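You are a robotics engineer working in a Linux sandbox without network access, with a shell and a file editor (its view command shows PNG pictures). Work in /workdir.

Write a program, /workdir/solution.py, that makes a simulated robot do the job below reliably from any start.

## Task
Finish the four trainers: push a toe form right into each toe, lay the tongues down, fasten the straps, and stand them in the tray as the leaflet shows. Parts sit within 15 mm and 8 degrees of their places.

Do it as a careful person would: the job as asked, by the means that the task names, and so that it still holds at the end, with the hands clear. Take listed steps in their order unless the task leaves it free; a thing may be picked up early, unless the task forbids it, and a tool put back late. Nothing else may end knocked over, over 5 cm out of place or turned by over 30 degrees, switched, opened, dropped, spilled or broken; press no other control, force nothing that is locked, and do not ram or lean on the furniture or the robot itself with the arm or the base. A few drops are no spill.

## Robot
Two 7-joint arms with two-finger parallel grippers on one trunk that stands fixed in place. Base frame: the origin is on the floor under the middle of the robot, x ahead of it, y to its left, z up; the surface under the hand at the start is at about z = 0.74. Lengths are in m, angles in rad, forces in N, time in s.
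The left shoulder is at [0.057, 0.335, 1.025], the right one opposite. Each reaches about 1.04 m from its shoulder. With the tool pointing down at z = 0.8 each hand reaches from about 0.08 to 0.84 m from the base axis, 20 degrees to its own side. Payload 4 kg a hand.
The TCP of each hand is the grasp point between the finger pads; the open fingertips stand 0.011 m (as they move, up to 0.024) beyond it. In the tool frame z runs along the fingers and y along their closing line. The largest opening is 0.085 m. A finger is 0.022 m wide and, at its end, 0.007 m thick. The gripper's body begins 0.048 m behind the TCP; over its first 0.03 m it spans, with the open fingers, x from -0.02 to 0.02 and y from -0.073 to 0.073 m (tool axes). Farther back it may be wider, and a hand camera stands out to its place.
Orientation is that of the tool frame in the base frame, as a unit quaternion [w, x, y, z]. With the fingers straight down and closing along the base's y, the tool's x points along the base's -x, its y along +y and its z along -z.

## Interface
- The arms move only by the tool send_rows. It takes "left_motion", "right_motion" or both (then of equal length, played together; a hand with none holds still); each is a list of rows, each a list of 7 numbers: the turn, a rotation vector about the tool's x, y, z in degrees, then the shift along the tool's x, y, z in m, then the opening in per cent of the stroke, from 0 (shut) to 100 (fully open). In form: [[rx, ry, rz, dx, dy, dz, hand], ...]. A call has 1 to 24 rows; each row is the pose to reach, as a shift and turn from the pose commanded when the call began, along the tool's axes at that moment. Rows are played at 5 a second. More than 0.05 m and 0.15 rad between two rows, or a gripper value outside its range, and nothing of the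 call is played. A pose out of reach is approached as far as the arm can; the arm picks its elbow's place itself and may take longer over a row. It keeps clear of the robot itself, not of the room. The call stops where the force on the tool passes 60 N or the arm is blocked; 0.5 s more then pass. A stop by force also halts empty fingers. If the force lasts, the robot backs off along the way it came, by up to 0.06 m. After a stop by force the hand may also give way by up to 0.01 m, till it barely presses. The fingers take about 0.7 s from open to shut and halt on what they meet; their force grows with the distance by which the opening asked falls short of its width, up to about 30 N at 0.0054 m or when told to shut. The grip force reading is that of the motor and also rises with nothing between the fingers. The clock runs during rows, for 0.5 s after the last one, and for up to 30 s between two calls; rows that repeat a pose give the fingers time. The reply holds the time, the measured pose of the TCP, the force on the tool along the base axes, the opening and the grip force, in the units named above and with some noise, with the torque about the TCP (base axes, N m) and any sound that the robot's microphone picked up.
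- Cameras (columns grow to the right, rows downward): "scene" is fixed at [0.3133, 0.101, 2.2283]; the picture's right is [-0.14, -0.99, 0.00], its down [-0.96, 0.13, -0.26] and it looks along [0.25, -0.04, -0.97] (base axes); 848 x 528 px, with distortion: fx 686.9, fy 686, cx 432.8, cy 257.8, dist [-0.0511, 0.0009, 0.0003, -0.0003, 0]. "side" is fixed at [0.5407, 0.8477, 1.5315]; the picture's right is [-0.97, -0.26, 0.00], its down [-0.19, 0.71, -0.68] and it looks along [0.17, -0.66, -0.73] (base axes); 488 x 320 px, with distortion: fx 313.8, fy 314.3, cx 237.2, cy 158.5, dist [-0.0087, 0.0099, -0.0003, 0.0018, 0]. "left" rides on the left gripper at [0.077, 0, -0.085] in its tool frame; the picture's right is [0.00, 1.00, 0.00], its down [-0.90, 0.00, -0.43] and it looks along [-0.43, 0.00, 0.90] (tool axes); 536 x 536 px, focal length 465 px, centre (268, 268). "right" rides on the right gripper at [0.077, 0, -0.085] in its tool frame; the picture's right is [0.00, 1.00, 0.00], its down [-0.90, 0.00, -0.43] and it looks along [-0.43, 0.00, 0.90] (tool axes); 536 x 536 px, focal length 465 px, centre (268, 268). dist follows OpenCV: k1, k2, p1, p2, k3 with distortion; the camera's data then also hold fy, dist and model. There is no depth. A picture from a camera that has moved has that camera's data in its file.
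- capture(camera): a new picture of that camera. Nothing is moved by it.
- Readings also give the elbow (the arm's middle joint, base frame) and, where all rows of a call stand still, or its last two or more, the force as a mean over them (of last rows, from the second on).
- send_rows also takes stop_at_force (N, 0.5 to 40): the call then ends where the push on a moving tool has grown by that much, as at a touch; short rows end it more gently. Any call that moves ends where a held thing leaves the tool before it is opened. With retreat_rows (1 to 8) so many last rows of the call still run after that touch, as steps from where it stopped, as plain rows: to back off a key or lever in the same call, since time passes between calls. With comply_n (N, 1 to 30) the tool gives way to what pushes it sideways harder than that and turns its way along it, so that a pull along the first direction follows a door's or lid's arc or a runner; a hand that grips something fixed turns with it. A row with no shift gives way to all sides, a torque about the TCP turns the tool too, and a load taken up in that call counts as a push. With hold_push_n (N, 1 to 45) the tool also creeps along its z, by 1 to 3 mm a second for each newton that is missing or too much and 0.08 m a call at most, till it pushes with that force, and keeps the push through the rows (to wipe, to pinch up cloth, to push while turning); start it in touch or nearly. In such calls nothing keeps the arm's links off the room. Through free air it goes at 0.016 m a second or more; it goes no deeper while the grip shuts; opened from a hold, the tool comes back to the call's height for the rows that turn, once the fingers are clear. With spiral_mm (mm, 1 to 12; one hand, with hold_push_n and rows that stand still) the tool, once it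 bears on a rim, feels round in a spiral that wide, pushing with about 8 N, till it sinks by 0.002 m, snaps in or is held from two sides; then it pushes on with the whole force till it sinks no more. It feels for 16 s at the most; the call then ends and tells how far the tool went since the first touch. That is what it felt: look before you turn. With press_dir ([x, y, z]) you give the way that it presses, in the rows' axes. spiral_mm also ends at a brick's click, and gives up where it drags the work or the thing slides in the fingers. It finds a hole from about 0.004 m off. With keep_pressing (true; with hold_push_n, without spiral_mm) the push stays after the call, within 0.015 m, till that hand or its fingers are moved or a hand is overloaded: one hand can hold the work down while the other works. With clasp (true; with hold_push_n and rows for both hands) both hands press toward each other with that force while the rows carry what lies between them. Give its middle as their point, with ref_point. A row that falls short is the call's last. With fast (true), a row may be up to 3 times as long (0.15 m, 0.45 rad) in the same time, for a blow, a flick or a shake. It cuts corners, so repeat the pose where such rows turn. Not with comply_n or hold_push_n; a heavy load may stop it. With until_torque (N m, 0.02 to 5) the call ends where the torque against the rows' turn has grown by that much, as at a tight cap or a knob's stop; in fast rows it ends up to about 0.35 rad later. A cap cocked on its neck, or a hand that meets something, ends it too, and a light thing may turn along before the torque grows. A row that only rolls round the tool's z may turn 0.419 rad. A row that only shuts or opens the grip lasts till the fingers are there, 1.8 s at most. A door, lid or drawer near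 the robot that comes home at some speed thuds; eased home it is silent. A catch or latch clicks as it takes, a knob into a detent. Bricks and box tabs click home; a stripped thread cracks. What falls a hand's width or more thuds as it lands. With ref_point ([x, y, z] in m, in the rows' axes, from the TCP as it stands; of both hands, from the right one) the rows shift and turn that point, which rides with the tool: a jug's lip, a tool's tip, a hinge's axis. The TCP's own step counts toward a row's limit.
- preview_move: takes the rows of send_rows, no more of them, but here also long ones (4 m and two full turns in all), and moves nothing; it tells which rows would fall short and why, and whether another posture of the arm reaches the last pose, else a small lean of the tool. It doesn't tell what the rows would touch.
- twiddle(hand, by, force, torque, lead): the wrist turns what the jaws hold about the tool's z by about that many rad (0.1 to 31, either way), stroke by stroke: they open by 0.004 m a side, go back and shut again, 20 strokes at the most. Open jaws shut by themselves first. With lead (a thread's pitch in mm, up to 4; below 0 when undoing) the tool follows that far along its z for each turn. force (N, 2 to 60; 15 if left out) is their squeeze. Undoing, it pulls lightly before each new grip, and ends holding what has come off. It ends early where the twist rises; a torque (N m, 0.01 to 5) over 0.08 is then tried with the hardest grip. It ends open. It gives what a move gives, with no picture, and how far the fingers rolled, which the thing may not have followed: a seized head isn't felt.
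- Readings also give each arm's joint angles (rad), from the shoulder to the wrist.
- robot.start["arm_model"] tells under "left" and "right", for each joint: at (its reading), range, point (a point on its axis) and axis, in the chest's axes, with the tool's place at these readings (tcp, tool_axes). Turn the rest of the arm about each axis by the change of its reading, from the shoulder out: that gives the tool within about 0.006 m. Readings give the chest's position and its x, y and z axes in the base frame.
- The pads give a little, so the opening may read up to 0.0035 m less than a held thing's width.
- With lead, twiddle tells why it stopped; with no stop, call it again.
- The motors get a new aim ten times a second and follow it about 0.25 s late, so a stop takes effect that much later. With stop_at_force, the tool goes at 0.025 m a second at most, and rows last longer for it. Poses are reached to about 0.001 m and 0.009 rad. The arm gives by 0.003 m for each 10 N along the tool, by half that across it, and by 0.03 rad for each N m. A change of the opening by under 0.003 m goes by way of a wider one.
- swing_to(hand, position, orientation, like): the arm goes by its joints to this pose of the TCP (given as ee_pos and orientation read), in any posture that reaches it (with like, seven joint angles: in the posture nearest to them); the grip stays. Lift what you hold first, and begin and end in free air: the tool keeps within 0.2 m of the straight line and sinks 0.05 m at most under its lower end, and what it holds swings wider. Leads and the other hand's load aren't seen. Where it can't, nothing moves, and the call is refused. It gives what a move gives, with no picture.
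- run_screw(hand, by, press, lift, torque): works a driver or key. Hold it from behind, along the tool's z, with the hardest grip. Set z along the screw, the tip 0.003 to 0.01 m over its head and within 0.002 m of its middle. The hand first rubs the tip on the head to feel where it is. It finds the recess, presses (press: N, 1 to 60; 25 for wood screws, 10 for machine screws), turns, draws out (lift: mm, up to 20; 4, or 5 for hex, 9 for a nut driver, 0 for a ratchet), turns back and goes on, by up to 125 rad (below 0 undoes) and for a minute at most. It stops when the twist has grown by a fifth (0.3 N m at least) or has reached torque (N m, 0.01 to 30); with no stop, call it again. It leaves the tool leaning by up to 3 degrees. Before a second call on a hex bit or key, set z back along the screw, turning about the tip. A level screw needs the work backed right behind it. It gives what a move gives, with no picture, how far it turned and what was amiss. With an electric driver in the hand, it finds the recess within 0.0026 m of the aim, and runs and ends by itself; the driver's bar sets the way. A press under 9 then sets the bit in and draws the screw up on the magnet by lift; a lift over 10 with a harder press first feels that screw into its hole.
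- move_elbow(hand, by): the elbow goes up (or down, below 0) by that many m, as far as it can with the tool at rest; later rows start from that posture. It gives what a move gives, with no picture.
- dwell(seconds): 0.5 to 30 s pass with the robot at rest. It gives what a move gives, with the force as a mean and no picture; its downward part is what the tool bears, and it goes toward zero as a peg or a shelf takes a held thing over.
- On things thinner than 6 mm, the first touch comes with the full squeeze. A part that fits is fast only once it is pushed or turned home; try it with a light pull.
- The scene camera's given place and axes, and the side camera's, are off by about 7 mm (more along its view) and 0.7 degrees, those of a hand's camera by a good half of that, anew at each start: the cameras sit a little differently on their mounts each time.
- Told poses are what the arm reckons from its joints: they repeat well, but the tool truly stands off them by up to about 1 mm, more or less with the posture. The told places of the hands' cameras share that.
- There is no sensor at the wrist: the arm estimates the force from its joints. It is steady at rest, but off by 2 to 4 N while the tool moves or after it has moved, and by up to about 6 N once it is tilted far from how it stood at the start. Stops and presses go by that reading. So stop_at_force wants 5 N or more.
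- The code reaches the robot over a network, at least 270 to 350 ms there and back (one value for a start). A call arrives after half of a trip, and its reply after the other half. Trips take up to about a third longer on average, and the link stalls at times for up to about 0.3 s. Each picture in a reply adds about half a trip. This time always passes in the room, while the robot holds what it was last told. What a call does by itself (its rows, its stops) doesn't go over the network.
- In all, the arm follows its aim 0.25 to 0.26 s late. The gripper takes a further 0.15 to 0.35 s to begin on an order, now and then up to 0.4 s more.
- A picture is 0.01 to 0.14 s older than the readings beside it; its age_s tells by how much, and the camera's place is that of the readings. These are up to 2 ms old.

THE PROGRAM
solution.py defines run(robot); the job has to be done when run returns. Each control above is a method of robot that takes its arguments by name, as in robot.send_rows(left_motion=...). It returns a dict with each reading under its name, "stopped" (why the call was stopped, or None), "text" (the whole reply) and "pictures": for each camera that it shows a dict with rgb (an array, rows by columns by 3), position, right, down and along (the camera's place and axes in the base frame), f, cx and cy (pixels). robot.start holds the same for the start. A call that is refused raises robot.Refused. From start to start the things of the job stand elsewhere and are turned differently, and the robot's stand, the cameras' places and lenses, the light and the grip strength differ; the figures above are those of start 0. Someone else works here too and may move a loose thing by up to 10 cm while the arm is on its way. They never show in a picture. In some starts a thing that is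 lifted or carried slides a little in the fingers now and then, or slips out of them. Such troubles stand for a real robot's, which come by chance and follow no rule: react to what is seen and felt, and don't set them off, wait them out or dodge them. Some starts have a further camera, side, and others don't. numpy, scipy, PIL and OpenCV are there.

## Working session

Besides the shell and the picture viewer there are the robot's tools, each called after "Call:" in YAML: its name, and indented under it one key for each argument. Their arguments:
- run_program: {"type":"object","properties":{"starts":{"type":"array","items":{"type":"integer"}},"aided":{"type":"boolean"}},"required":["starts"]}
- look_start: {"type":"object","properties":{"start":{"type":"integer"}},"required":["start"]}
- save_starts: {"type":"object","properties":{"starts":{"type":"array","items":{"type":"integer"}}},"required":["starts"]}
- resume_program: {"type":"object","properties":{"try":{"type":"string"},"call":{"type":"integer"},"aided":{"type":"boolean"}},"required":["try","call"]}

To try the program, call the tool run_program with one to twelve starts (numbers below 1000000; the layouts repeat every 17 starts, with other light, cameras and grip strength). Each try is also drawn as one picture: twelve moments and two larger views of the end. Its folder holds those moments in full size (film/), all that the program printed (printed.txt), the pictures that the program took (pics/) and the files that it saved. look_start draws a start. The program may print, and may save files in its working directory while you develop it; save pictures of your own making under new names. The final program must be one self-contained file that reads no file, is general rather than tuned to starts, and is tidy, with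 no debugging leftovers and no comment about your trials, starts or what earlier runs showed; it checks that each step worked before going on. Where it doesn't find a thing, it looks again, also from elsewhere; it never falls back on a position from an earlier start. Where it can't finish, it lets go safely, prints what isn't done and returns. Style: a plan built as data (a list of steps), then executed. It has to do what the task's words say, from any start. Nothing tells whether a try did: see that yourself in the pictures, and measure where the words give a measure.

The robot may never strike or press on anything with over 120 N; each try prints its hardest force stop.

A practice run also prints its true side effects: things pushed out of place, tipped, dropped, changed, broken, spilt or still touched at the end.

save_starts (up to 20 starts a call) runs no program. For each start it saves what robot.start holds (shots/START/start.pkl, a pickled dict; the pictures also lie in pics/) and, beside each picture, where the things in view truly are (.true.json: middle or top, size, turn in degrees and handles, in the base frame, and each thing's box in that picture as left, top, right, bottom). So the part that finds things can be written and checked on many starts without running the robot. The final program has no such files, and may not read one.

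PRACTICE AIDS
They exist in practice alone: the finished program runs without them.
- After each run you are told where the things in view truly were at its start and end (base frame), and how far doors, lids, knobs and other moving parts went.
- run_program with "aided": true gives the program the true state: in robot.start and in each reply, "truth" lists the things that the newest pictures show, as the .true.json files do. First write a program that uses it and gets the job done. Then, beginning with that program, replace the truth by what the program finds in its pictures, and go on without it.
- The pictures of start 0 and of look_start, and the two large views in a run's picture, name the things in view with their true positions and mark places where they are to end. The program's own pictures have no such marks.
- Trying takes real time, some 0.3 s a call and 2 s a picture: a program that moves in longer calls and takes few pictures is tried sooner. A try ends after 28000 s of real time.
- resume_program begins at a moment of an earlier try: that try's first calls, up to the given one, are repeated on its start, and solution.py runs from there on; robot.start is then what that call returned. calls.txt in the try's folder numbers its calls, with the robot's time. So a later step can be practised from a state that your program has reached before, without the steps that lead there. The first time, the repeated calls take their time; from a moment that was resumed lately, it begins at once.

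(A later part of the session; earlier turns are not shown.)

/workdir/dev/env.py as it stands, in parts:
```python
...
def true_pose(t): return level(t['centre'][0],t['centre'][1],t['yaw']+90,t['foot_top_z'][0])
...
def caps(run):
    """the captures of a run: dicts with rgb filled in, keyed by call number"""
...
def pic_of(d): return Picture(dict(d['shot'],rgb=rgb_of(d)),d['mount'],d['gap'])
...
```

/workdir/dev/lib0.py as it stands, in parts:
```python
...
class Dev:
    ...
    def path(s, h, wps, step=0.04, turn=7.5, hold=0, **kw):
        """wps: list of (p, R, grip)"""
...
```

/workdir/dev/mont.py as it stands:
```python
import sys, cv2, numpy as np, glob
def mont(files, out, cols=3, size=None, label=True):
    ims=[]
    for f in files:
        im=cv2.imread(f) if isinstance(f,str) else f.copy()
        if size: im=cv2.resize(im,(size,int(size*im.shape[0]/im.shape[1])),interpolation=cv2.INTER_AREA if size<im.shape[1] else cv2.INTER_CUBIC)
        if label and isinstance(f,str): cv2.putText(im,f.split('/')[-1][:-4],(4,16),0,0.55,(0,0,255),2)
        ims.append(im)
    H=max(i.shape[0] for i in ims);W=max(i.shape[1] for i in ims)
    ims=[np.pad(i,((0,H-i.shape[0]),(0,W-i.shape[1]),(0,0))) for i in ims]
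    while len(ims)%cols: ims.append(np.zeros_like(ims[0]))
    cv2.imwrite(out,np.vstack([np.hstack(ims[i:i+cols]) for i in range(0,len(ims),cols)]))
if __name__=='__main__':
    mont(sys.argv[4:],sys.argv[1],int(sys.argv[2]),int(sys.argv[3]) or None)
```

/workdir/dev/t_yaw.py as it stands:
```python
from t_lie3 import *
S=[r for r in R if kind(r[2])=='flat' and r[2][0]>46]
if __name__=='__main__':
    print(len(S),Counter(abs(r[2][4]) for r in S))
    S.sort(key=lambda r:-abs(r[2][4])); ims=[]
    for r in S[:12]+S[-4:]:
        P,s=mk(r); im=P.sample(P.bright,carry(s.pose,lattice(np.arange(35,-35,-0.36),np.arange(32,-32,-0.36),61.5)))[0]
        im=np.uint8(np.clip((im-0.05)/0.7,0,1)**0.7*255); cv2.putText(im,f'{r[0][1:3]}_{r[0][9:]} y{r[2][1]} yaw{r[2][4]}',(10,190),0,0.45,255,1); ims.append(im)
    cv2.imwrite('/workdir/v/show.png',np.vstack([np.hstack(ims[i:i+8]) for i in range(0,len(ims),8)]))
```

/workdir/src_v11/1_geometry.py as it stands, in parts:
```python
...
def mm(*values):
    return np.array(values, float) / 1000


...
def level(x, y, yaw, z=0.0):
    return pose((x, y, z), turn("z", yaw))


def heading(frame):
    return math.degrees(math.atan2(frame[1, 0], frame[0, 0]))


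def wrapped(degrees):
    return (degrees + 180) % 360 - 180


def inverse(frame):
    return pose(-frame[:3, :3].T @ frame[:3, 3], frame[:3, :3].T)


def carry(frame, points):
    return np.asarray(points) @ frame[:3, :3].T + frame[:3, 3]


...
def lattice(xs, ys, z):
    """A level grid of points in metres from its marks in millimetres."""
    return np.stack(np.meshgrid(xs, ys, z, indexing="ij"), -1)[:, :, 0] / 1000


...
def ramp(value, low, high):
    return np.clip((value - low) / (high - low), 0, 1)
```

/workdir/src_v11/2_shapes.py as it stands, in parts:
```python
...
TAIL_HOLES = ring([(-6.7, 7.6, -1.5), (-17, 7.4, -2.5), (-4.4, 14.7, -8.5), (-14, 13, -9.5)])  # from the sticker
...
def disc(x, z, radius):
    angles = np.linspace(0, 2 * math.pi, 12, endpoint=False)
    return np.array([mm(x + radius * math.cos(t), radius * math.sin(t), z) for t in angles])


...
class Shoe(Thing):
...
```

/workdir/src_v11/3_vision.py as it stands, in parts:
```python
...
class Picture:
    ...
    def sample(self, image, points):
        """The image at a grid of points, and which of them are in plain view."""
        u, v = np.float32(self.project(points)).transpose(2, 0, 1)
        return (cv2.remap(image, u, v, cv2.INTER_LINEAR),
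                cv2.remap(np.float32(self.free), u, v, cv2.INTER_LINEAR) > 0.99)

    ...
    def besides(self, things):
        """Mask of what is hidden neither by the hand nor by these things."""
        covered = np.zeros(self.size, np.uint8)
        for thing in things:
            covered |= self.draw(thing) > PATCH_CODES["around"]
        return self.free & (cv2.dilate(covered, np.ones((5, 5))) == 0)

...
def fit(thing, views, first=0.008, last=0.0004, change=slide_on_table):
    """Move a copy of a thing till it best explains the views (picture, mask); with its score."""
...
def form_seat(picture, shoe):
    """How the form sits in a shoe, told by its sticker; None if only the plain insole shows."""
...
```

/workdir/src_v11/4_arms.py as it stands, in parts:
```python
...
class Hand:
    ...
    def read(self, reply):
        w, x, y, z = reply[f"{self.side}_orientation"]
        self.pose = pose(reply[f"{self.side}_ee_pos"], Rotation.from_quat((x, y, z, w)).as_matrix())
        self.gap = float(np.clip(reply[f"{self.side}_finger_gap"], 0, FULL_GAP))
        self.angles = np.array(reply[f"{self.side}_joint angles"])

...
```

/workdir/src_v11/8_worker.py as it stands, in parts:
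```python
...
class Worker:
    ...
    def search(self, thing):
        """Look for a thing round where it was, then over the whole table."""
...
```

```bash
cd /workdir && sed -n 301,600p src/8_worker.py; cat src/9_plan.py
```

```text
        return next(iter(firsts or reached.values()), None)

    def nudge_form(self, form, chosen):
        hand, (hover, down, push, away, leave) = self.begin(chosen, "get at a toe form")
        hand.must_move(hover)
        self.glance(hand, form)
        self.bench.fruitless.append(chosen)
        hand.must_move(down, 0.005, touch=8)
        if hand.move(push, 0.005, touch=8):
            self.bench.fruitless.pop()
            form.pose = chosen.purpose
            hand.must_move(away, 0.012)
            hand.must_move(leave)

    def free_spots(self, planner, near):
        """Places in the tray with room for a form to settle, the nearest first."""
        tray = self.bench.tray
        away = 180 * round(heading(tray.pose) / 180)
        spots = [tray.bay(bay) @ level(0, 0, away) @ level(x, 0, yaw) for bay in range(4)
                 for x in (0.04, 0) for yaw in (0, 15, -15, 30, -30)]
        return sorted((spot for spot in spots if planner.room_for(Form(spot).cloud()) > 0.006),
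                      key=lambda spot: apart(spot, near)[0] + 2 * apart(spot, tray.pose)[0])

    def plan_flips(self, planner, form):
        """Ways to set an upturned form down on its nose, so that it settles the right way up."""
        flips = planner.ranked(
            replace(option, cost=option.cost + number / 10)
            for number, spot in enumerate(self.free_spots(planner, form.pose))
            for hand in self.hands for grip in FLIP_GRIPS
            for option in set_downs(hand, grip, replace(form, pose=spot @ ON_NOSE @ inverse(UPTURN))))
        return require(list(itertools.islice(flips, 12)), "turn a toe form over")

    def extract_form(self, shoe, x):
        """Take a form that has rolled over out of a shoe and lay it in the tray."""
        self.bench.fruitless.clear()
        pinch = require(self.best(extractions, shoe, x), f"reach into the {shoe}")
        hand, grip, planner = pinch.hand, pinch.purpose, self.bench.planner()
        lying = pose(mm(0, 0, 36), turn("y", 22)) @ ON_SIDE
        downs = planner.ranked(option for spot in self.free_spots(planner, shoe.pose)[:8]
                               for option in set_downs(hand, grip, Form(spot @ lying)))
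        chosen = require(next(filter(None, (planner.linked(pinch, down) for down in downs)), None),
                         f"take a toe form out of the {shoe}")
        self.move_form(Form(None), chosen, shoe)

    def recover_form(self):
        """Find a form that was lost, and get it off a shoe if it has fallen on one."""
        def stray_at(shoe):
            return self.bench.lacks_forms() and self.bench.stray_form(self.look_at(shoe), shoe)

        for shoe in self.bench.shoes:
            if form := stray_at(shoe):
                x, y, _ = carry(inverse(shoe.pose), form.pose[:3, 3])
                if shoe.side * y > 0 and abs(x) < 0.07 and self.best(strap_sweeps, shoe):
                    self.stroke(shoe, strap_sweeps, 7)
                    form = stray_at(shoe)
            if form:
                self.clear_space(form)
        if self.bench.lacks_forms():
            self.bench.forms.append(form := Form(self.bench.tray.pose))
            self.bench.missing.add(form)
            self.search(form)

    def handiest_form(self, ways_in):
        hand = ways_in[0].hand

        def effort(form):
            planner = self.bench.planner(form)
            if self.plan_delivery(planner, form, ways_in):
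                return self.tries[form] - 6
            if self.bench.tray.holds(form.pose[:3, 3]):
                return self.tries[form] - 4
            pick = planner.best(picks(hand, form, carry_grips(form)))
            other_side = abs(form.pose[1, 3] - hand.arm.shoulder[1]) > 0.35
            return self.tries[form] / 3 + (pick.cost / 4 if pick else 2) + 5 * other_side

        if self.bench.lacks_forms():
            self.recover_form()
        if not self.bench.forms:
            raise DeadEnd("no toe form is left on the table")
        return min(self.bench.forms, key=effort)

    def put_form_in(self, shoe):
        """Lead a form into the shoe; first push or turn it till it can be gripped from behind."""
        def plan_ways_in():
            return list(filter(None, (self.best(insertions, shoe, grip) for grip in LEAD_GRIPS)))

        first_ways = require(plan_ways_in(), f"reach into the {shoe}")
        for _ in range(10):
            form = self.handiest_form(first_ways)
            self.tries[form] += 1
            try:
                self.look_at(form)
            except Setback:
                self.clear_space(form)
                raise
            planner = self.bench.planner(form)
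            ways = self.plan_flips(planner, form) if form.upturned else plan_ways_in()
            lies_free = planner.room_for(form.cloud()) > 0.001
            delivery = lies_free and self.plan_delivery(planner, form, ways)
            if delivery and not form.upturned:
                return self.insert_form(form, shoe, delivery)
            if move := delivery or self.plan_staging(planner, form, ways or first_ways):
                self.move_form(form, move)
            elif not self.clear_space(form):
                self.nudge_form(form, self.plan_nudge(planner, form))
            self.look_at(shoe)
            if move:
                self.make_room(shoe)
        raise Setback("got no toe form into the hand")

    def work_fork(self, hand, legs):
        for leg in legs:
            hand.set_gap(leg.gap)
            hand.move(leg.goals, *((0.008, None) if leg in legs[-2:] else (0.005, 12)))
        self.rise(hand)

    def ease_form(self, shoe, family):
        chosen = self.best(family, shoe)
        hand = self.begin(chosen, f"reach into the {shoe}")[0]
        self.glance(hand, shoe)
        self.work_fork(hand, chosen.legs)

    # Work on a shoe

    def stroke(self, shoe, family, force, *details):
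        chosen = self.best(family, shoe, *details)
        hand, (lead, stroke, away, _) = self.begin(chosen, f"work on the {shoe}")
        hand.must_move(lead)
        self.glance(hand, shoe)
        hand.move(stroke, 0.005, touch=force)
        if math.dist(hand.pose[:3, 3], stroke[-1][:3, 3]) < 0.015:
            hand.set_gap(chosen.legs[2].gap)
            hand.set_gap(chosen.legs[1].gap)
            hand.must_move(away, 0.02)
        self.rise(hand)
        return chosen

    def fill(self, shoe):
        """Bring the form one stage on, by another means if the last one gained nothing."""
        self.make_room(shoe)
        seat, before = shoe.seat, self.seats.get(shoe)
        stalled = seat and before and seat.lie == before.lie and (
            seat.shortfall >= before.shortfall - 4)
        self.seats[shoe], self.tries[shoe] = seat, self.tries[shoe] + 1 if stalled else 0
        if not seat:
            return self.put_form_in(shoe)
        push = partial(self.stroke, shoe, form_pushes, 12, seat)
        press = partial(self.stroke, shoe, form_presses, 9, seat)
        edge = partial(self.stroke, shoe, heel_strokes, 9)
        ease, tip = (partial(self.ease_form, shoe, kind) for kind in (form_easings, form_tippings))
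        extracts = [partial(self.extract_form, shoe, x) for x in (-45, -38, -54, -62)]
        if seat.lie != "flat":
            means = {"perched": [ease, ease, *extracts], "rolled": [*extracts, ease, push],
                     "standing": [tip, ease, tip, push, *extracts]}[seat.lie]
        elif seat.shortfall > 55 or seat.shortfall > 46 and abs(seat.skew) > 6:
            means = [edge, edge, push, edge, ease, extracts[0]]
        elif seat.shortfall > 46:
            means = [push, edge, push, ease]
        elif seat.shortfall >= HOME:
            means = [press, push] if seat.shortfall < 15 else [push, press]
        else:
            means = [push]
            shoe.straightenings += 1
        return means[self.tries[shoe] % len(means)]()

    def lay_tongue(self, shoe):
        self.make_room(shoe)
        self.bench.fruitless.append(self.stroke(shoe, tongue_strokes, 7))
        shoe.tongue_down = True

    def fasten_strap(self, shoe):
        self.make_room(shoe)
        self.bench.fruitless.append(self.stroke(shoe, strap_strokes, 9))
        shoe.strapped = True

    # Moving shoes

    def move_shoe(self, shoe, chosen):
        hand, (hover, down, lift, way, lower, away, leave) = self.begin(chosen, f"move the {shoe}")
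        grip = chosen.purpose[0]
        hand.must_move(hover)
        self.glance(hand, shoe)
        hand.must_move(down, 0.005, touch=12)
        hand.take(shoe, grip)
        for goals, step in ((lift, 0.012), (way + lower[:1], 0.03)):
            hand.feel_hold()
            hand.must_move(goals, step)
        hand.feel_hold()
        hand.move([shifted(lower[-1], z=-0.002)], 0.005, touch=7)
        self.let_go(hand)
        hand.must_move(away[1:], 0.012)
        hand.must_move(leave)

    def work_cost(self, planner, shoe):
        """The cost of the work that is left to do on a shoe where it stands."""
        families = [] if shoe.seat else [insertions]
        families += [] if shoe.filled else [heel_strokes, form_pushes, form_presses]
        families += [] if shoe.tongue_down else [tongue_strokes]
        families += [] if shoe.strapped else [
            lambda hand, at: strap_strokes(hand, replace(at, tongue_down=True))]
        families += [lambda hand, at: shoe_moves(hand, replace(at, tongue_down=True, strapped=True),
                                                 at.pose, SHOE_GRIPS, [0.04])]
        worst = 0
        for family in families:
            chosen = planner.best(option for hand in self.hands for option in family(hand, shoe))
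            if not chosen:
                return math.inf
            worst = max(worst, chosen.cost)
        return worst

    def shift_shoe(self, planner, shoe, cost_at, farthest=60):
        """Slide a shoe to the least costly place nearby. False if there is none."""
        def best_move(there, grips, heights):
            return planner.best(option for hand in self.hands
                                for option in shoe_moves(hand, shoe, there.pose, grips, heights))

        yaw = heading(shoe.pose)
        changes = sorted((math.hypot(x, y, straighten * yaw) / 40, x, y, straighten)
                         for x in range(-200, farthest + 1, 20) for y in range(-90, 91, 15)
                         for straighten in (0, 0.5, 1))
        moves = []
        for cost, x, y, straighten in changes:
            there = replace(shoe, pose=level(*(shoe.pose[:2, 3] + mm(x, y)), yaw * (1 - straighten),
                                             TABLE_Z))
            if not self.bench.table.bears(there.cloud()) or planner.room_for(there.cloud()) < 0.006:
                continue
            cost += cost_at(there)
            if math.isfinite(cost):
                move = best_move(there, SHOE_GRIPS, (0.008, 0.04)) or best_move(there, COLLAR_GRIPS, (0,))
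                moves += [replace(move, cost=cost + move.cost)] if move else []
            if len(moves) == 15:
                break
        if moves:
            self.move_shoe(shoe, cheapest(moves))
            self.look_at(shoe)
        return bool(moves)

    def make_room(self, shoe):
        """Shift a shoe if the work cannot be done where it stands."""
        planner = self.bench.planner(shoe)
        if math.isinf(self.work_cost(planner, shoe)):
            require(self.shift_shoe(planner, shoe, partial(self.work_cost, planner)),
                    f"make room round the {shoe}")

    def clear_space(self, form):
        """Shift a shoe that a form has fallen close beside. False if there is none to shift."""
        def hindrance(shoe):
            return math.inf if form.crowds(shoe.pose) else 0

        for shoe in sorted(self.bench.shoes, key=lambda shoe: apart(shoe.pose, form.pose)[0]):
            if hindrance(shoe):
                self.look_at(shoe)
                if self.shift_shoe(self.bench.planner(shoe, form), shoe, hindrance, 200):
                    return True
        return False

    def bay_of(self, shoe):
        return self.bench.tray.bay(BAY_ORDER.index((shoe.colour, shoe.side)))

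    def stands_in_bay(self, shoe):
        distance, angle = apart(shoe.pose, self.bay_of(shoe))
        return distance < 0.008 and angle < 4

    def plan_carry(self, planner, shoe):
        """The move into the shoe's bay, or into another bay from which that one can be reached."""
        def move(start, end):
            return planner.best(option for hand in self.hands for option in shoe_moves(
                hand, replace(shoe, pose=start), end, SHOE_GRIPS, (0.05, 0.13, 0.19)))

        goal = self.bay_of(shoe)
        stops = [self.bench.tray.bay(bay) @ level(0, 0, yaw) for bay in range(4) for yaw in (0, 180)]
        return move(shoe.pose, goal) or cheapest(
            replace(first, cost=first.cost + second.cost) for stop in stops
            if planner.room_for(replace(shoe, pose=shifted(stop, z=0.03)).cloud()) > 0
            and (first := move(shoe.pose, stop)) and (second := move(stop, goal)))

    def put_in_tray(self, shoe):
        def onward_cost(there):
            return getattr(self.plan_carry(planner, there), "cost", math.inf)

        self.look_at(self.bench.tray)
        if any(form.crowds(self.bay_of(shoe)) for form in self.bench.forms):
            raise DeadEnd("a toe form lies in the way")
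        planner = self.bench.planner(shoe)
        if chosen := self.plan_carry(planner, shoe):
            self.move_shoe(shoe, chosen)
        elif not self.shift_shoe(planner, shoe, onward_cost):
            raise DeadEnd("found no way to the bay")

# ---------------------------------------------------------------------------------- the plan

@dataclass
class Step:
    words: str
    shoe: Shoe
    act: object
    is_done: object


def make_plan(worker):
    """The task's steps in its order, each for all the shoes, and a last look at every shoe."""
    shoes = sorted(worker.bench.shoes, key=lambda shoe: -apart(shoe.pose, worker.bench.tray.pose)[0])

    def stretch(shoe):
        hand = min(worker.hands, key=lambda hand: math.dist(hand.arm.shoulder, shoe.pose[:3, 3]))
        return math.dist(hand.arm.shoulder, worker.bay_of(shoe)[:3, 3])

    stages = [("toe form in the {}", shoes, worker.fill, lambda shoe: shoe.filled),
              ("tongue of the {} down", shoes, worker.lay_tongue, lambda shoe: shoe.tongue_down),
              ("strap of the {} fastened", shoes, worker.fasten_strap, lambda shoe: shoe.strapped),
              ("{} in its bay", sorted(shoes, key=stretch, reverse=True), worker.put_in_tray,
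               worker.stands_in_bay)]
    work = [Step(words.format(shoe), shoe, act, is_done)
            for words, order, act, is_done in stages for shoe in order]
    last_checks = [step for shoe in shoes for step in work[len(shoes):] if step.shoe is shoe]
    return work + last_checks


def carry_out(worker, step, rounds=20):
    """Look, act and look again till the step is seen to be done."""
    worker.bench.fruitless.clear()
    for left in range(rounds, -1, -1):
        try:
            worker.inspect(step.shoe)
            if step.is_done(step.shoe):
                return True
            if left:
                step.act(step.shoe)
        except Setback as setback:
            print(f"{step.words}: {setback}")
            worker.recover()
            if isinstance(setback, DeadEnd):
                break
    return False


def run(robot):
    worker = Worker(robot)
    try:
        worker.survey()
        given_up = set()
        for step in make_plan(worker):
            if step.shoe not in given_up and not carry_out(worker, step):
                given_up.add(step.shoe)
                print(f"not done: {step.words}, and what comes after it for that trainer")
    except Setback as setback:
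        print(f"not done: the whole job, since {setback}")
    for hand in worker.hands:
        with suppress(Setback):
            worker.retire(hand)
```

```bash
cd /workdir && ls runs | tail -12; cat dev/log.py | head -120; grep -n -i "tray" runs/037_start154/printed.txt | cut -c1-220 | head -40
```

```text
036_start146
036_start147
036_start148
037_start149
037_start150
037_start151
037_start152
037_start153
037_start154
037_start156
037_start157
037_start158


# ======================= development logging (not part of the solution) =======================
import pickle as _pk, copy as _cp, time as _tm, traceback as _tb, sys as _sys
class _Spy:
    def __init__(s, r): s.r = r; s.start = r.start; s.Refused = r.Refused; s.n = 0; s.t = 0; s.truth = []; s.prev = {}; s.worker = None; s.hold = (None,); s.setbacks = 0
    def __getattr__(s, name):
        f = getattr(s.r, name)
        def call(**kw):
            s.n += 1
            try: rep = f(**kw)
            except s.r.Refused as e:
                print(f'   #{s.n} REFUSED {name} {e}'); raise
            s.t = rep.get('t', s.t)
            if rep.get('truth'): s.truth = rep['truth']; s.watch()
            odd = [l for l in rep['text'].split('\n') if l and not l.startswith(('left_', 'right_', 'chest', 't:', 'stops so')) and 'joints allow' not in l]
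            if name != 'capture' and (odd or rep['stopped']):
                h = kw.get('hand') or ('left' if 'left_motion' in kw else 'right')
                print(f'   #{s.n} {name}', ' | '.join(odd)[:260], rep[h + '_contact_force'])
            if name != 'capture' and s.worker and s.truth and hasattr(s.worker, 'bench'):
                try: s.detail(name, kw, rep)
                except Exception as e: print('LOG', repr(e))
            if name == 'capture':
                w = s.worker; h = [h for h in w.hands if h.side == kw['camera']][0]
                stack = [f.name for f in _tb.extract_stack()][::-1]
                tag = '<'.join(n for n in stack[1:stack.index('run')] if n not in ('capture', 'picture', 'call', 'show', 'wrapper', '<listcomp>', '<genexpr>'))
                dump = lambda t: (type(t).__name__, {k: v for k, v in vars(t).items() if k != 'seat'})
                _pk.dump(dict(tag=tag, t=s.t, shot={k: v for k, v in rep['pictures'][h.side].items() if k != 'rgb'}, side=h.side, mount=h.mount, gap=h.gap, load=dump(h.load) if h.load else None, things=[dump(t) for t in w.bench.things()], truth=s.truth), open(f'cap_{s.n:03d}.pkl', 'wb'))
            return rep
        return call
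    def detail(s, name, kw, rep):
        side = kw.get('hand') or ('left' if 'left_motion' in kw else 'right'); h = [h for h in s.worker.hands if h.side == side][0]
        w, x, y, z = rep[side + '_orientation']; T = pose(rep[side + '_ee_pos'], Rotation.from_quat((x, y, z, w)).as_matrix())
        stack = [f for f in _tb.extract_stack() if hasattr(Worker, f.name) or f.name == '_run']
        out = f'#{s.n} t{s.t:.0f} {stack[-1].name}:{stack[-1].lineno} {side[0]} {np.round(T[:3,3],3)} g{1000*rep[side + "_finger_gap"]:.1f} F{rep[side + "_contact_force"]}'
        near = sorted((t for t in s.truth if 'yaw' in t and t['name'] != 'pair tray'), key=lambda t: math.dist(t['centre'], T[:3, 3]))
        if h.load:
            want = 'toe form' if isinstance(h.load, Form) else str(h.load); P = T @ h.load.pose
            t = [t for t in near if t['name'] == want]
            if t:
                t = t[0]; off = np.round(1000 * carry(inverse(P), t['centre']) - (0, 0, 20 if want == 'toe form' else 53)); tilt = t['tilt'] - math.degrees(math.acos(min(1, P[2, 2])))
                out += f' inhand {off} dtilt {tilt:.0f} dyaw {wrapped(t["yaw"] + 90 - heading(P)):.0f}'
                key = np.r_[off, tilt / 2]
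                if s.hold[0] is not h.load: s.hold = (h.load, np.zeros(4))
                if np.abs(key - s.hold[1]).max() > 4: print('      INHAND', out); s.hold = (h.load, key)
        shoe = [t for t in near if t['name'].endswith('trainer')]
        if shoe and math.dist(shoe[0]['centre'], T[:3, 3]) < 0.16:
            k = [k for k in s.worker.bench.shoes if str(k) == shoe[0]['name']]
            if k: out += ' | ' + s.about(k[0])
        open('detail.txt', 'a').write(out + '\n')
    def watch(s):
        k = 0
        for t in s.truth:
            if 'yaw' not in t: continue
            key = t['name']
            if key == 'toe form':
                key += str(k); k += 1
                if sum(u['name'] == 'toe form' for u in s.truth) < 4: continue
            p = np.array(t['centre']); q = s.prev.get(key); s.prev[key] = p
            if q is not None and np.linalg.norm(p - q) > 0.006 and q[2] < 0.80 and p[2] < 0.80 and not any(h.load and math.dist(h.pose[:3, 3], q) < 0.07 for h in s.worker.hands):
                print(f'      #{s.n} TRUE MOVE {key} {q} -> {p} yaw {t["yaw"]} tilt {t["tilt"]}')
    def about(s, thing):
        name = {'form': 'toe form', 'tray': 'pair tray'}.get(str(thing), str(thing))
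        out = f'{thing} ({thing.pose[0,3]:.3f},{thing.pose[1,3]:.3f},{heading(thing.pose):.0f})'
        ts = [t for t in s.truth if t['name'] == name]
        if not ts: return out
        t = min(ts, key=lambda t: math.dist(t['centre'][:2], thing.pose[:2, 3])); T = level(*t['centre'][:2], t['yaw'] + 90, 0.74)
        out += ' err(%.1f,%.1f,%.1f) z%.3f tilt%s' % (*(thing.pose[:2, 3] - T[:2, 3]) * 1000, wrapped(heading(thing.pose) - heading(T)), t['foot_top_z'][0], t['tilt'])
        if isinstance(thing, Shoe):
            out += ' T/S ' + str([k['now'] for part in ('tongue', 'strap') for k in s.truth if k['name'] == name[:-7] + part])
            for f in s.truth:
                if f['name'] == 'toe form' and math.dist(f['centre'], t['centre']) < 0.075:
                    out += f" form {np.round(carry(inverse(T), f['centre']) * 1000)} t{f['tilt']} y{wrapped(f['yaw'] - t['yaw']):.0f}"
        return out
def _wrap(name, spy):
    f = getattr(Worker, name)
    def show(a):
        if isinstance(a, Motion):
            R = a.legs[0].goals[-1]; g = a.purpose[0] if isinstance(a.purpose, tuple) else a.purpose
            pred = f' -> ({g[0,3]:.3f},{g[1,3]:.3f},{heading(g):.0f})' if isinstance(g, np.ndarray) else ''
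            return pred + f'[{a.hand.side} cost {a.cost:.1f} at {np.round(R[:3,3],3)} yaw {heading(R):.0f} tilt {math.degrees(math.acos(-R[2,2])):.0f} roll {math.degrees(math.asin(R[2,1])):.0f}]'
        return getattr(a, 'side', None) if isinstance(a, Hand) else getattr(a, '__name__', str(a))
    def wrapper(self, *a, **k):
        if name not in ('look_at', 'inspect'): print(f'#{spy.n} t{spy.t:.0f} {name}', *[show(x) for x in a if not isinstance(x, np.ndarray)])
        r = f(self, *a, **k)
        if name == 'look_at': print(f'  #{spy.n} saw', spy.about(a[0]))
        if name == 'inspect': print('       state', *(('None', 0) if not a[0].seat else (a[0].seat.lie, 0) if a[0].seat.lie != 'flat' else (a[0].seat.shortfall, a[0].seat.skew)), int(a[0].tongue_down), int(a[0].strapped))
        if name == 'recover':
            spy.setbacks = spy.setbacks + 1
            if spy.setbacks > 24: raise RuntimeError('too many setbacks')
        return r
    setattr(Worker, name, wrapper)
_run = run
def run(robot):
    spy = _Spy(robot); init = Worker.__init__
    def spied(self, r): spy.worker = self; init(self, r)
    Worker.__init__ = spied
    for n in ('look_at', 'inspect', 'move_form', 'insert_form', 'put_back', 'nudge_form', 'put_form_in', 'stroke', 'ease_form', 'move_shoe', 'search', 'recover', 'read_label', 'right_shoe', 'extract_form'):
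        if hasattr(Worker, n): _wrap(n, spy)
    try: _run(spy)
    except Exception: print(_tb.format_exc())
    print('END', spy.n, 'calls', spy.t, 's; cpu', round(_tm.process_time()))
    print('\n' * 2490)
52:      #182 TRUE MOVE pair tray [0.701 0.094 0.752] -> [0.686 0.102 0.752] yaw -93.0 tilt 0
58:      #196 TRUE MOVE pair tray [0.686 0.102 0.752] -> [0.68  0.106 0.752] yaw -94.0 tilt 0
178:  #520 saw tray (0.683,0.102,-4) err(0.4,-2.4,0.4) z0.740 tilt0
184:  #539 saw tray (0.683,0.102,-4) err(0.5,-1.6,0.3) z0.740 tilt0
191:  #559 saw tray (0.684,0.107,-3) err(0.8,2.8,0.6) z0.740 tilt0
197:  #577 saw tray (0.684,0.103,-4) err(0.5,-1.4,0.4) z0.740 tilt0
```

```bash
cd /workdir && sed -n 45,66p runs/037_start154/printed.txt | cut -c1-220; grep -n "TRUE MOVE pair" -B4 runs/037_start153/printed.txt | cut -c1-200; grep -h "TRUE MOVE pair" runs/03[4-7]*/printed.txt | wc -l; grep "TRUE MOVE pair" runs/03[4-7]*/printed.txt | cut -c1-160
```

```text
#159 t386 put_form_in green right trainer
  #161 saw form (0.887,-0.142,90) err(-0.1,0.1,-0.4) z0.740 tilt0
#161 t390 nudge_form form  -> (0.860,-0.130,60)[right cost 0.6 at [ 0.929 -0.197  0.82 ] yaw 13 tilt 32 roll 0]
      #168 TRUE MOVE toe form2 [ 0.887 -0.142  0.76 ] -> [ 0.855 -0.146  0.76 ] yaw -16.0 tilt 0
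  #173 saw green right trainer (0.694,-0.190,4) err(0.8,1.6,-0.1) z0.740 tilt0 T/S [60.0, 86.0]
  #175 saw form (0.855,-0.145,74) err(0.1,1.4,0.2) z0.740 tilt0
#175 t425 nudge_form form  -> (0.826,-0.136,74)[right cost 0.4 at [ 0.894 -0.161  0.821] yaw 13 tilt 26 roll 0]
      #182 TRUE MOVE pair tray [0.701 0.094 0.752] -> [0.686 0.102 0.752] yaw -93.0 tilt 0
      #182 TRUE MOVE toe form2 [ 0.855 -0.146  0.76 ] -> [ 0.829 -0.137  0.76 ] yaw -16.0 tilt 0
      #182 TRUE MOVE green right trainer [ 0.693 -0.192  0.793] -> [ 0.684 -0.192  0.793] yaw -85.0 tilt 0
  #187 saw green right trainer (0.685,-0.191,4) err(1.0,1.3,-0.9) z0.740 tilt0 T/S [60.0, 86.1]
  #189 saw form (0.829,-0.136,75) err(0.2,1.1,0.6) z0.740 tilt0
#189 t460 nudge_form form  -> (0.809,-0.126,59)[right cost 2.1 at [ 0.852 -0.177  0.834] yaw 14 tilt 20 roll 0]
      #196 TRUE MOVE pair tray [0.686 0.102 0.752] -> [0.68  0.106 0.752] yaw -94.0 tilt 0
      #196 TRUE MOVE toe form2 [ 0.829 -0.137  0.76 ] -> [ 0.819 -0.132  0.76 ] yaw -40.0 tilt 0
      #196 TRUE MOVE green right trainer [ 0.684 -0.192  0.793] -> [ 0.657 -0.187  0.793] yaw -79.0 tilt 0
  #201 saw green right trainer (0.658,-0.186,11) err(0.8,1.0,0.1) z0.740 tilt0 T/S [60.0, 86.9]
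  #203 saw form (0.818,-0.132,50) err(-0.7,0.3,0.3) z0.740 tilt0
#203 t490 move_form form [right cost 8.9 at [ 0.827 -0.122  0.83 ] yaw 50 tilt 20 roll 0]
      INHAND #210 t510 carry_form:1839 r [0.77  0.046 0.81 ] g45.5 F[0.4, -2.7, 1.0] inhand [  17. -189.  -30.] dtilt -0 dyaw 34
toe form in the green right trainer: the right hand has no proper hold
#210 t510 recover
73-       state None 0 0 0
74-#258 t646 put_form_in green right trainer
75-  #260 saw form (0.816,-0.143,73) err(0.1,1.6,0.6) z0.740 tilt0
76-#260 t650 nudge_form form  -> (0.788,-0.134,73)[right cost 0.3 at [ 0.856 -0.16   0.82 ] yaw 14 tilt 20 roll 0]
77:      #267 TRUE MOVE pair tray [0.652 0.069 0.752] -> [0.639 0.07  0.752] yaw -93.0 tilt 0
13
runs/034_start124/printed.txt:      #587 TRUE MOVE pair tray [0.714 0.081 0.752] -> [ 0.706 -0.015  0.752] yaw -90.0 tilt 0
runs/035_start120/printed.txt:      #294 TRUE MOVE pair tray [0.701 0.094 0.752] -> [0.689 0.094 0.752] yaw -87.0 tilt 0
runs/035_start120/printed.txt:      #636 TRUE MOVE pair tray [0.689 0.094 0.752] -> [0.669 0.089 0.752] yaw -83.0 tilt 0
runs/035_start132/printed.txt:      #674 TRUE MOVE pair tray [0.725 0.08  0.752] -> [0.724 0.07  0.752] yaw -91.0 tilt 0
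runs/035_start132/printed.txt:      #686 TRUE MOVE pair tray [0.724 0.07  0.752] -> [0.72  0.051 0.752] yaw -94.0 tilt 0
runs/035_start137/printed.txt:      #303 TRUE MOVE pair tray [0.701 0.094 0.752] -> [0.686 0.102 0.752] yaw -93.0 tilt 0
runs/035_start137/printed.txt:      #480 TRUE MOVE pair tray [0.683 0.105 0.752] -> [0.687 0.084 0.752] yaw -94.0 tilt 0
runs/036_start142/printed.txt:      #141 TRUE MOVE pair tray [0.711 0.089 0.752] -> [0.695 0.088 0.752] yaw -87.0 tilt 0
runs/036_start147/printed.txt:      #282 TRUE MOVE pair tray [0.648 0.071 0.752] -> [0.65  0.077 0.752] yaw -90.0 tilt 0
runs/036_start148/printed.txt:      #380 TRUE MOVE pair tray [0.648 0.081 0.752] -> [0.656 0.08  0.752] yaw -84.0 tilt 0
runs/037_start153/printed.txt:      #267 TRUE MOVE pair tray [0.652 0.069 0.752] -> [0.639 0.07  0.752] yaw -93.0 tilt 0
runs/037_start154/printed.txt:      #182 TRUE MOVE pair tray [0.701 0.094 0.752] -> [0.686 0.102 0.752] yaw -93.0 tilt 0
runs/037_start154/printed.txt:      #196 TRUE MOVE pair tray [0.686 0.102 0.752] -> [0.68  0.106 0.752] yaw -94.0 tilt 0
```

```bash
cd /workdir && ls runs/037_start154 | grep -v cap_ | head; ls runs/037_start154/film | head -20; ls runs/*.png 2>/dev/null | tail -3
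```

```text
calls.txt
detail.txt
film
film.png
pics
printed.txt
solution.py
00_0s.png
01_44s.png
02_100s.png
03_171s.png
04_242s.png
05_336s.png
06_470s.png
07_651s.png
08_846s.png
09_1050s.png
10_1232s.png
11_1395s.png
```

```bash
cd /workdir && cat > dev/yaws.py <<'EOF'
import glob, re, collections
rows = []
for f in sorted(glob.glob('runs/03[1-9]*/printed.txt') + glob.glob('runs/04*/printed.txt')):
    L = open(f).read().split('\n')
    for a, b in zip(L, L[1:]):
        m = re.search(r'#(\d+) saw (\w+) (left|right) trainer.*T/S \[([\d.]+).* form \[\s*(-?[\d.]+)\s+(-?[\d.]+)\s+(-?[\d.]+)\s*\] t(\d+) y(-?\d+)', a)
        n = re.search(r'state (-?[\d.e-]+) (-?[\d.e-]+) 0 0', b)
        if m and n and float(n[1]) < 4.5:
            side = 1 if m[3] == 'right' else -1
            rows.append((f.split('/')[1], int(m[1]), side, float(m[5]), side * float(m[6]), side * float(m[9]), side * float(n[2])))
print(len(rows))
by = collections.defaultdict(list)
for r in rows: by[round(r[6])].append(int(r[5]))
for k in sorted(by): print(k, sorted(collections.Counter(by[k]).items()))
for r in rows:
    if abs(r[5]) >= 6: print(r[:6], round(r[6], 1))
EOF
python3 dev/yaws.py
```

```text
338
-9 [(11, 1), (13, 2)]
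-8 [(8, 1), (11, 1), (13, 3)]
-7 [(11, 1)]
-5 [(8, 1)]
-4 [(8, 1)]
-3 [(6, 3)]
-2 [(1, 3), (2, 2)]
-1 [(-1, 1), (0, 22), (1, 8), (2, 5)]
0 [(-2, 3), (-1, 18), (0, 47), (1, 18), (2, 1)]
1 [(-2, 1), (-1, 25), (0, 29), (1, 11), (2, 1)]
2 [(-4, 1), (-2, 3), (-1, 13), (0, 13), (1, 7)]
3 [(-5, 1), (-4, 4), (-3, 4), (-2, 3), (-1, 1), (0, 2)]
4 [(-5, 4), (-4, 3), (-3, 3), (-2, 2)]
5 [(-5, 1), (-4, 7), (-3, 2), (-2, 1)]
6 [(-7, 1), (-6, 1), (-5, 2), (-4, 3), (-3, 3)]
7 [(-7, 4), (-6, 2), (-5, 5), (-4, 2)]
8 [(-7, 1), (-5, 3), (-4, 4)]
9 [(-6, 10), (-5, 4), (-4, 1)]
10 [(-7, 1), (-6, 5), (-5, 1)]
11 [(-8, 1)]
('031_start128', 320, 1, 50.0, -1.0, 13.0) -9.0
('031_start128', 330, 1, 53.0, -2.0, 13.0) -9.0
('031_start128', 342, 1, 53.0, -2.0, 13.0) -8.0
('031_start128', 352, 1, 52.0, -1.0, 13.0) -8.0
('031_start128', 364, 1, 52.0, -1.0, 13.0) -8.0
('031_start128', 374, 1, 52.0, -2.0, 11.0) -9.0
('031_start128', 386, 1, 52.0, -2.0, 11.0) -8.0
('031_start128', 396, 1, 52.0, -1.0, 11.0) -7.0
('031_start133', 250, 1, 51.0, 3.0, -7.0) 7.0
('034_start129', 219, -1, 50.0, 3.0, -7.0) 6.0
('034_start129', 228, -1, 50.0, 3.0, -7.0) 7.0
('034_start129', 237, -1, 50.0, 3.0, -7.0) 8.0
('034_start129', 446, -1, 51.0, 3.0, -7.0) 7.0
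('034_start137', 109, 1, 50.0, 0.0, 8.0) -4.0
('034_start137', 155, -1, 50.0, 4.0, -6.0) 6.0
('034_start137', 164, -1, 50.0, 5.0, -6.0) 7.0
('034_start137', 173, -1, 50.0, 5.0, -6.0) 7.0
('034_start137', 306, 1, 50.0, 4.0, -7.0) 7.0
('034_start137', 428, 1, 50.0, 0.0, 8.0) -5.0
('035_start120', 1168, 1, 51.0, 3.0, -6.0) 8.8
('035_start120', 1185, 1, 50.0, 3.0, -6.0) 8.8
('035_start126', 637, -1, 51.0, 4.0, -6.0) 9.6
('035_start129', 125, 1, 52.0, 3.0, -6.0) 9.2
('035_start129', 142, 1, 50.0, 4.0, -6.0) 9.3
('035_start129', 159, 1, 50.0, 4.0, -7.0) 9.8
('035_start132', 499, 1, 51.0, 4.0, -6.0) 9.2
('035_start132', 516, 1, 51.0, 4.0, -6.0) 8.8
('035_start132', 533, 1, 51.0, 4.0, -6.0) 9.3
('035_start137', 110, 1, 50.0, 3.0, -6.0) 9.7
('035_start137', 127, 1, 51.0, 5.0, -6.0) 9.7
('036_start141', 399, 1, 51.0, 4.0, -6.0) 10.1
('036_start147', 236, 1, 52.0, 3.0, 6.0) -2.7
('036_start148', 102, -1, 51.0, 4.0, -6.0) 9.8
('036_start148', 615, 1, 51.0, 4.0, -6.0) 9.3
('037_start149', 295, -1, 53.0, 2.0, 8.0) -7.5
('037_start149', 305, -1, 52.0, 2.0, 6.0) -2.9
('037_start149', 419, -1, 52.0, 2.0, 6.0) -2.8
('037_start157', 273, 1, 51.0, 3.0, -6.0) 8.7
('037_start157', 379, -1, 51.0, 3.0, -6.0) 8.6
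('037_start158', 261, 1, 49.0, 3.0, -8.0) 10.6
```

```bash
cd /workdir && ls dev; cat dev/env.py; cat dev/ed.py; grep -l tail_offset dev/*.py; grep -l form_seat dev/*.py
```

```text
build.sh
cal.py
crop.py
crops.py
d.sh
e1.py
e2.py
e3.py
e4.py
e5.py
e6.py
e7.py
ed.py
env.py
errs.py
geo.py
grips.py
inhand.py
ins.py
last.sh
lay.py
leaflets.pkl
lib0.py
log.py
mont.py
mounts8.pkl
nudges.py
p.sh
picks.py
planall.sh
plantest.py
planview.py
pushes.py
s.py
seats_a.pkl
seats_b.pkl
seats_c.pkl
show.py
slips.py
straps.py
t_false.py
t_glance.py
t_lie.py
t_lie2.py
t_lie3.py
t_lie4.py
t_lie5.py
t_like.py
t_stray.py
t_track.py
t_up.py
t_up2.py
t_yaw.py
t_yaw2.py
t_yaw3.py
views9.pkl
x0.py
x1.py
x1_027.py
x1_030.py
x2.py
x3.py
x4.py
x5.py
x5s.py
x6.py
x7.py
xs.sh
yaws.py
"""loads the parts in src/ as one module namespace, for offline tests"""
import glob,sys,pickle,json,time
sys.path.insert(0,'/workdir/dev')
exec(compile(''.join(open(f).read() for f in sorted(glob.glob('/workdir/src/*.py'))),'solution','exec'))
from mont import mont
np.set_printoptions(precision=3,suppress=True,linewidth=220)
def true_pose(t): return level(t['centre'][0],t['centre'][1],t['yaw']+90,t['foot_top_z'][0])
def overlay(P,rgb,things):
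    im=rgb[:,:,::-1].copy()
    for t in things:
        if t is None: continue
        c=P.draw(t); c[c==1]=0
        e=(c!=np.roll(c,1,0))|(c!=np.roll(c,1,1)); im[e]=(0,0,255)
    return im
class FakeRobot:
    class Refused(Exception): pass
    def __init__(s,start): s.start=start
def layout(s):
    T={}
    for f in sorted(glob.glob(f'/workdir/shots/{s}/pics/*.true.json')):
        j=json.load(open(f)); j=j['things'] if isinstance(j,dict) and 'things' in j else j
        for t in j:
            if 'yaw' in t: T[(t['name'],round(t['centre'][0],2),round(t['centre'][1],2))]=t
    T=list(T.values())
    shoes=[Shoe(true_pose(t),t['name'].split()[0],1 if 'right' in t['name'] else -1) for t in T if t['name'].endswith('trainer')]
    forms=[Form(true_pose(t)) for t in T if t['name']=='toe form']
    tray=[Tray(true_pose(t)) for t in T if 'tray' in t['name']][0]
    R=FakeRobot(pickle.load(open(f'/workdir/shots/{s}/start.pkl','rb')))
    return R,shoes,forms,tray,Table(0.486 if tray.pose[0,3]<0.675 else 0.536,-0.482,0.782)
def caps(run):
    """the captures of a run: dicts with rgb filled in, keyed by call number"""
    fs=sorted(glob.glob(f'/workdir/runs/{run}/cap_*.pkl'),key=lambda f:int(f.split('_')[-1][:-4]))
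    ps=sorted((p for p in glob.glob(f'/workdir/runs/{run}/pics/*.png') if '/000_' not in p),key=lambda p:int(p.split('/')[-1].split('_')[0]))
    out={}
    for f,p in zip(fs,ps):
        d=pickle.load(open(f,'rb')); [v.pop(q,0) for k,v in d['things'] for q in ('filled','shortfall','skew','seat')]; d['png']=p; out[int(f.split('_')[-1][:-4])]=d
    assert len(fs)==len(ps),(len(fs),len(ps))
    return out
def rgb_of(d): return cv2.imread(d['png'])[:,:,::-1].copy()
def pic_of(d): return Picture(dict(d['shot'],rgb=rgb_of(d)),d['mount'],d['gap'])
def worker_at(run,n):
    d=caps(run)[n]; s=int(run.split('start')[1])%17
    R,shoes,forms,tray,table=layout(s); W=Worker(R); B=W.bench; B.table=table
    for k,v in d['things']:
        t=globals()[k](**v)
        if k=='Shoe': B.shoes.append(t)
        elif k=='Form': B.forms.append(t)
        elif k=='Tray': B.tray=t
        else: B.leaflet=t
    return W,B,d
def desc(t): return f'{t} ({t.pose[0,3]:.3f},{t.pose[1,3]:.3f},{t.pose[2,3]:.3f},{heading(t.pose):.0f})'
def sub(p,a,b,cnt=1):
    p='/workdir/'+p; s=open(p).read(); assert a in s,(p,a); open(p,'w').write(s.replace(a,b,cnt))
def between(p,a,b,new):
    p='/workdir/'+p; s=open(p).read(); i=s.index(a); j=s.index(b,i) if b else len(s); open(p,'w').write(s[:i]+new+s[j:])
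G,SH,V,A,PL,M,B,W,PN=['src/%s.py'%n for n in '1_geometry 2_shapes 3_vision 4_arms 5_planner 6_motions 7_bench 8_worker 9_plan'.split()]
dev/t_lie.py
dev/t_lie5.py
dev/t_yaw2.py
dev/t_yaw3.py
```

```bash
cd /workdir && cat dev/t_yaw3.py; nproc
```

```text
from t_yaw import *
def onshell(x,y):
    w=np.interp(x-31,[s[0] for s in FORM_SECTIONS],[s[1] for s in FORM_SECTIONS]); h=np.interp(x-31,[s[0] for s in FORM_SECTIONS],[s[2] for s in FORM_SECTIONS])
    return 24+h*(1-(y/w)**2)**0.61
def measure(P,s,H):
    st=form_seat(P,s); L=np.log(np.minimum(P.bright,0.6)); L=L-cv2.GaussianBlur(L,(0,0),3.5)
    G=list(itertools.product(np.arange(-2,2.1,1),np.arange(-2,2.1,0.5),range(-18,19,2)))
    pts=np.array([carry(s.pose@level(*mm(19-st.shortfall+x,st.skew+y),a),H) for x,y,a in G])
    v=P.sample(L,pts)[0].mean(1); x,y,a=G[v.argmin()]; return st.skew,st.skew+y,a
H0=[(-7.2,7.6),(-17.5,7.4),(-6.8,14.3),(-16.5,12.6)]
H1=[(round(x+0.27*(61.5-onshell(x,y)),1),round(y*(1+(61.5-onshell(x,y))/330),1),round(onshell(x,y))) for x,y in H0]; print(H1)
for H in (ring(H0,61.5),ring(H1)):
    E=np.array([(*measure(*mk(r),H),r[2][4],r[2][1]-57*math.sin(math.radians(r[2][4]))) for r in S])
    for cols in ([0],[2],[1,2]):
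      for t in (3,4):
        c=np.linalg.lstsq(E[:,cols],E[:,t],rcond=None)[0]; e=E[:,cols]@c-E[:,t]; print(cols,t,c,e.std().round(2),abs(e).max().round(1))
    print(sorted((int(abs(b)),round(abs(y-26*math.sin(math.radians(a))),1),int(abs(a))) for _,y,a,b,_ in E.tolist() if abs(b)>3 or abs(y-0.45*a)>4.5))
2
```

```bash
cd /workdir/dev && cat > t_yaw4.py <<'EOF'
from env import *
import os
def data():
    if os.path.exists('seats_d.pkl'): return pickle.load(open('seats_d.pkl','rb'))
    S=[]
    for run in sorted(glob.glob('/workdir/runs/03[14567]_start*')):
        try: C=caps(run.split('/')[-1])
        except AssertionError: continue
        for n,d in C.items():
            if 'inspect' not in d['tag'] or 'search' in d['tag']: continue
            cam=np.array(d['shot']['position']); al=np.array(d['shot']['along']); spot=cam+al*(0.795-cam[2])/al[2]
            shoes=[Shoe(**{k:x for k,x in v.items() if k in('pose','colour','side','tongue_down','strapped')}) for k,v in d['things'] if k=='Shoe']
            if not shoes: continue
            s=min(shoes,key=lambda s:math.dist(carry(s.pose,mm(-30,0,55)),spot))
            t=[t for t in d['truth'] if t['name']==str(s)]
            if not t or s.tongue_down: continue
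            T=true_pose(t[0])
            for f in d['truth']:
                if f['name']=='toe form' and math.dist(f['centre'],t[0]['centre'])<0.075 and f['tilt']<=6:
                    x,y,z=carry(inverse(T),f['centre'])*1000
                    yaw=wrapped(f['yaw']-t[0]['yaw'])
                    if x<47 or abs(yaw)>2:
                        P=pic_of(d); s.pose=T; s=fit(s,[(P,P.besides([o for o in shoes if o is not s]))],0.004)[1]
                        S.append((run.split('/')[-1],n,{k:d[k] for k in('png','shot','mount','gap')},s.pose,s.colour,s.side,x,y,yaw))
    pickle.dump(S,open('seats_d.pkl','wb')); return S
def measure(P,s):
    st=form_seat(P,s)
    if not st or st.lie!='flat': return None
    def brightness(points): return P.sample(P.bright, carry(s.pose, points))[0]
    places=lattice(range(-52, 25), range(-16, 17), 61.5).reshape(-1,3)
    i,o=(ramp(brightness(places[:, None] + disc(0, 0, size)), 0.35, 0.6) for size in (6.4,10.4))
    sticker=places[(i.mean(1)-o[:,2:-1].mean(1)).argmax()]
    frames=[level(*sticker[:2] + mm(x, y / 2), yaw, sticker[2]) for x in range(-2, 3) for y in range(-4, 5) for yaw in range(-18, 19, 2)]
    shade = np.log(np.minimum(P.bright, 0.6))
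    holes = np.array([carry(s.pose @ frame, TAIL_HOLES) for frame in frames])
    shades = P.sample(shade - cv2.GaussianBlur(shade, (0, 0), 3.5), holes)[0]
    F=frames[shades.mean(1).argmin()]
    return st.shortfall,1000*sticker[1],1000*carry(F,mm(-26,0,0))[1],heading(F)
if __name__=='__main__':
    R=[]
    for run,n,d,p,c,side,x,y,yaw in data():
        m=measure(pic_of(d),Shoe(p,c,side))
        if m: R.append((x,side*y,side*yaw,side*(y-57*math.sin(math.radians(yaw))),m[0],*(side*np.array(m[1:]))))
    R=np.array(R); np.save('yaw4.npy',R)
    for lo,hi in ((-40,5),(5,20),(20,47),(47,60)):
        Q=R[(R[:,0]>=lo)&(R[:,0]<hi)]
        print(lo,hi,len(Q))
        for name,e in (('1.3*sticker',1.3*Q[:,5]-Q[:,3]),('holes tail',Q[:,6]-Q[:,3]),('holes yaw',Q[:,7]-Q[:,2])):
            print('   ',name,e.mean().round(2),e.std().round(2),np.percentile(abs(e),[90,100]).round(1))
EOF
time python3 t_yaw4.py
```

```text
-40 5 0/workdir/dev/t_yaw4.py:49: RuntimeWarning: Mean of empty slice.
  print('   ',name,e.mean().round(2),e.std().round(2),np.percentile(abs(e),[90,100]).round(1))
numpy/_core/_methods.py:144: RuntimeWarning: invalid value encountered in scalar divide
  ret = ret.dtype.type(ret / rcount)
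numpy/_core/_methods.py:222: RuntimeWarning: Degrees of freedom <= 0 for slice
  ret = _var(a, axis=axis, dtype=dtype, out=out, ddof=ddof,
numpy/_core/_methods.py:180: RuntimeWarning: invalid value encountered in divide
  arrmean = um.true_divide(arrmean, div, out=arrmean,
numpy/_core/_methods.py:214: RuntimeWarning: invalid value encountered in scalar divide
  ret = ret.dtype.type(ret / rcount)
Traceback (most recent call last):
  File "/workdir/dev/t_yaw4.py", line 49, in <module>
    print('   ',name,e.mean().round(2),e.std().round(2),np.percentile(abs(e),[90,100]).round(1))
                                                        ~~~~~~~~~~~~~^^^^^^^^^^^^^^^^^
IndexError: index -1 is out of bounds for axis 0 with size 0

real	0m42.378s
user	0m40.433s
sys	0m1.372s
```

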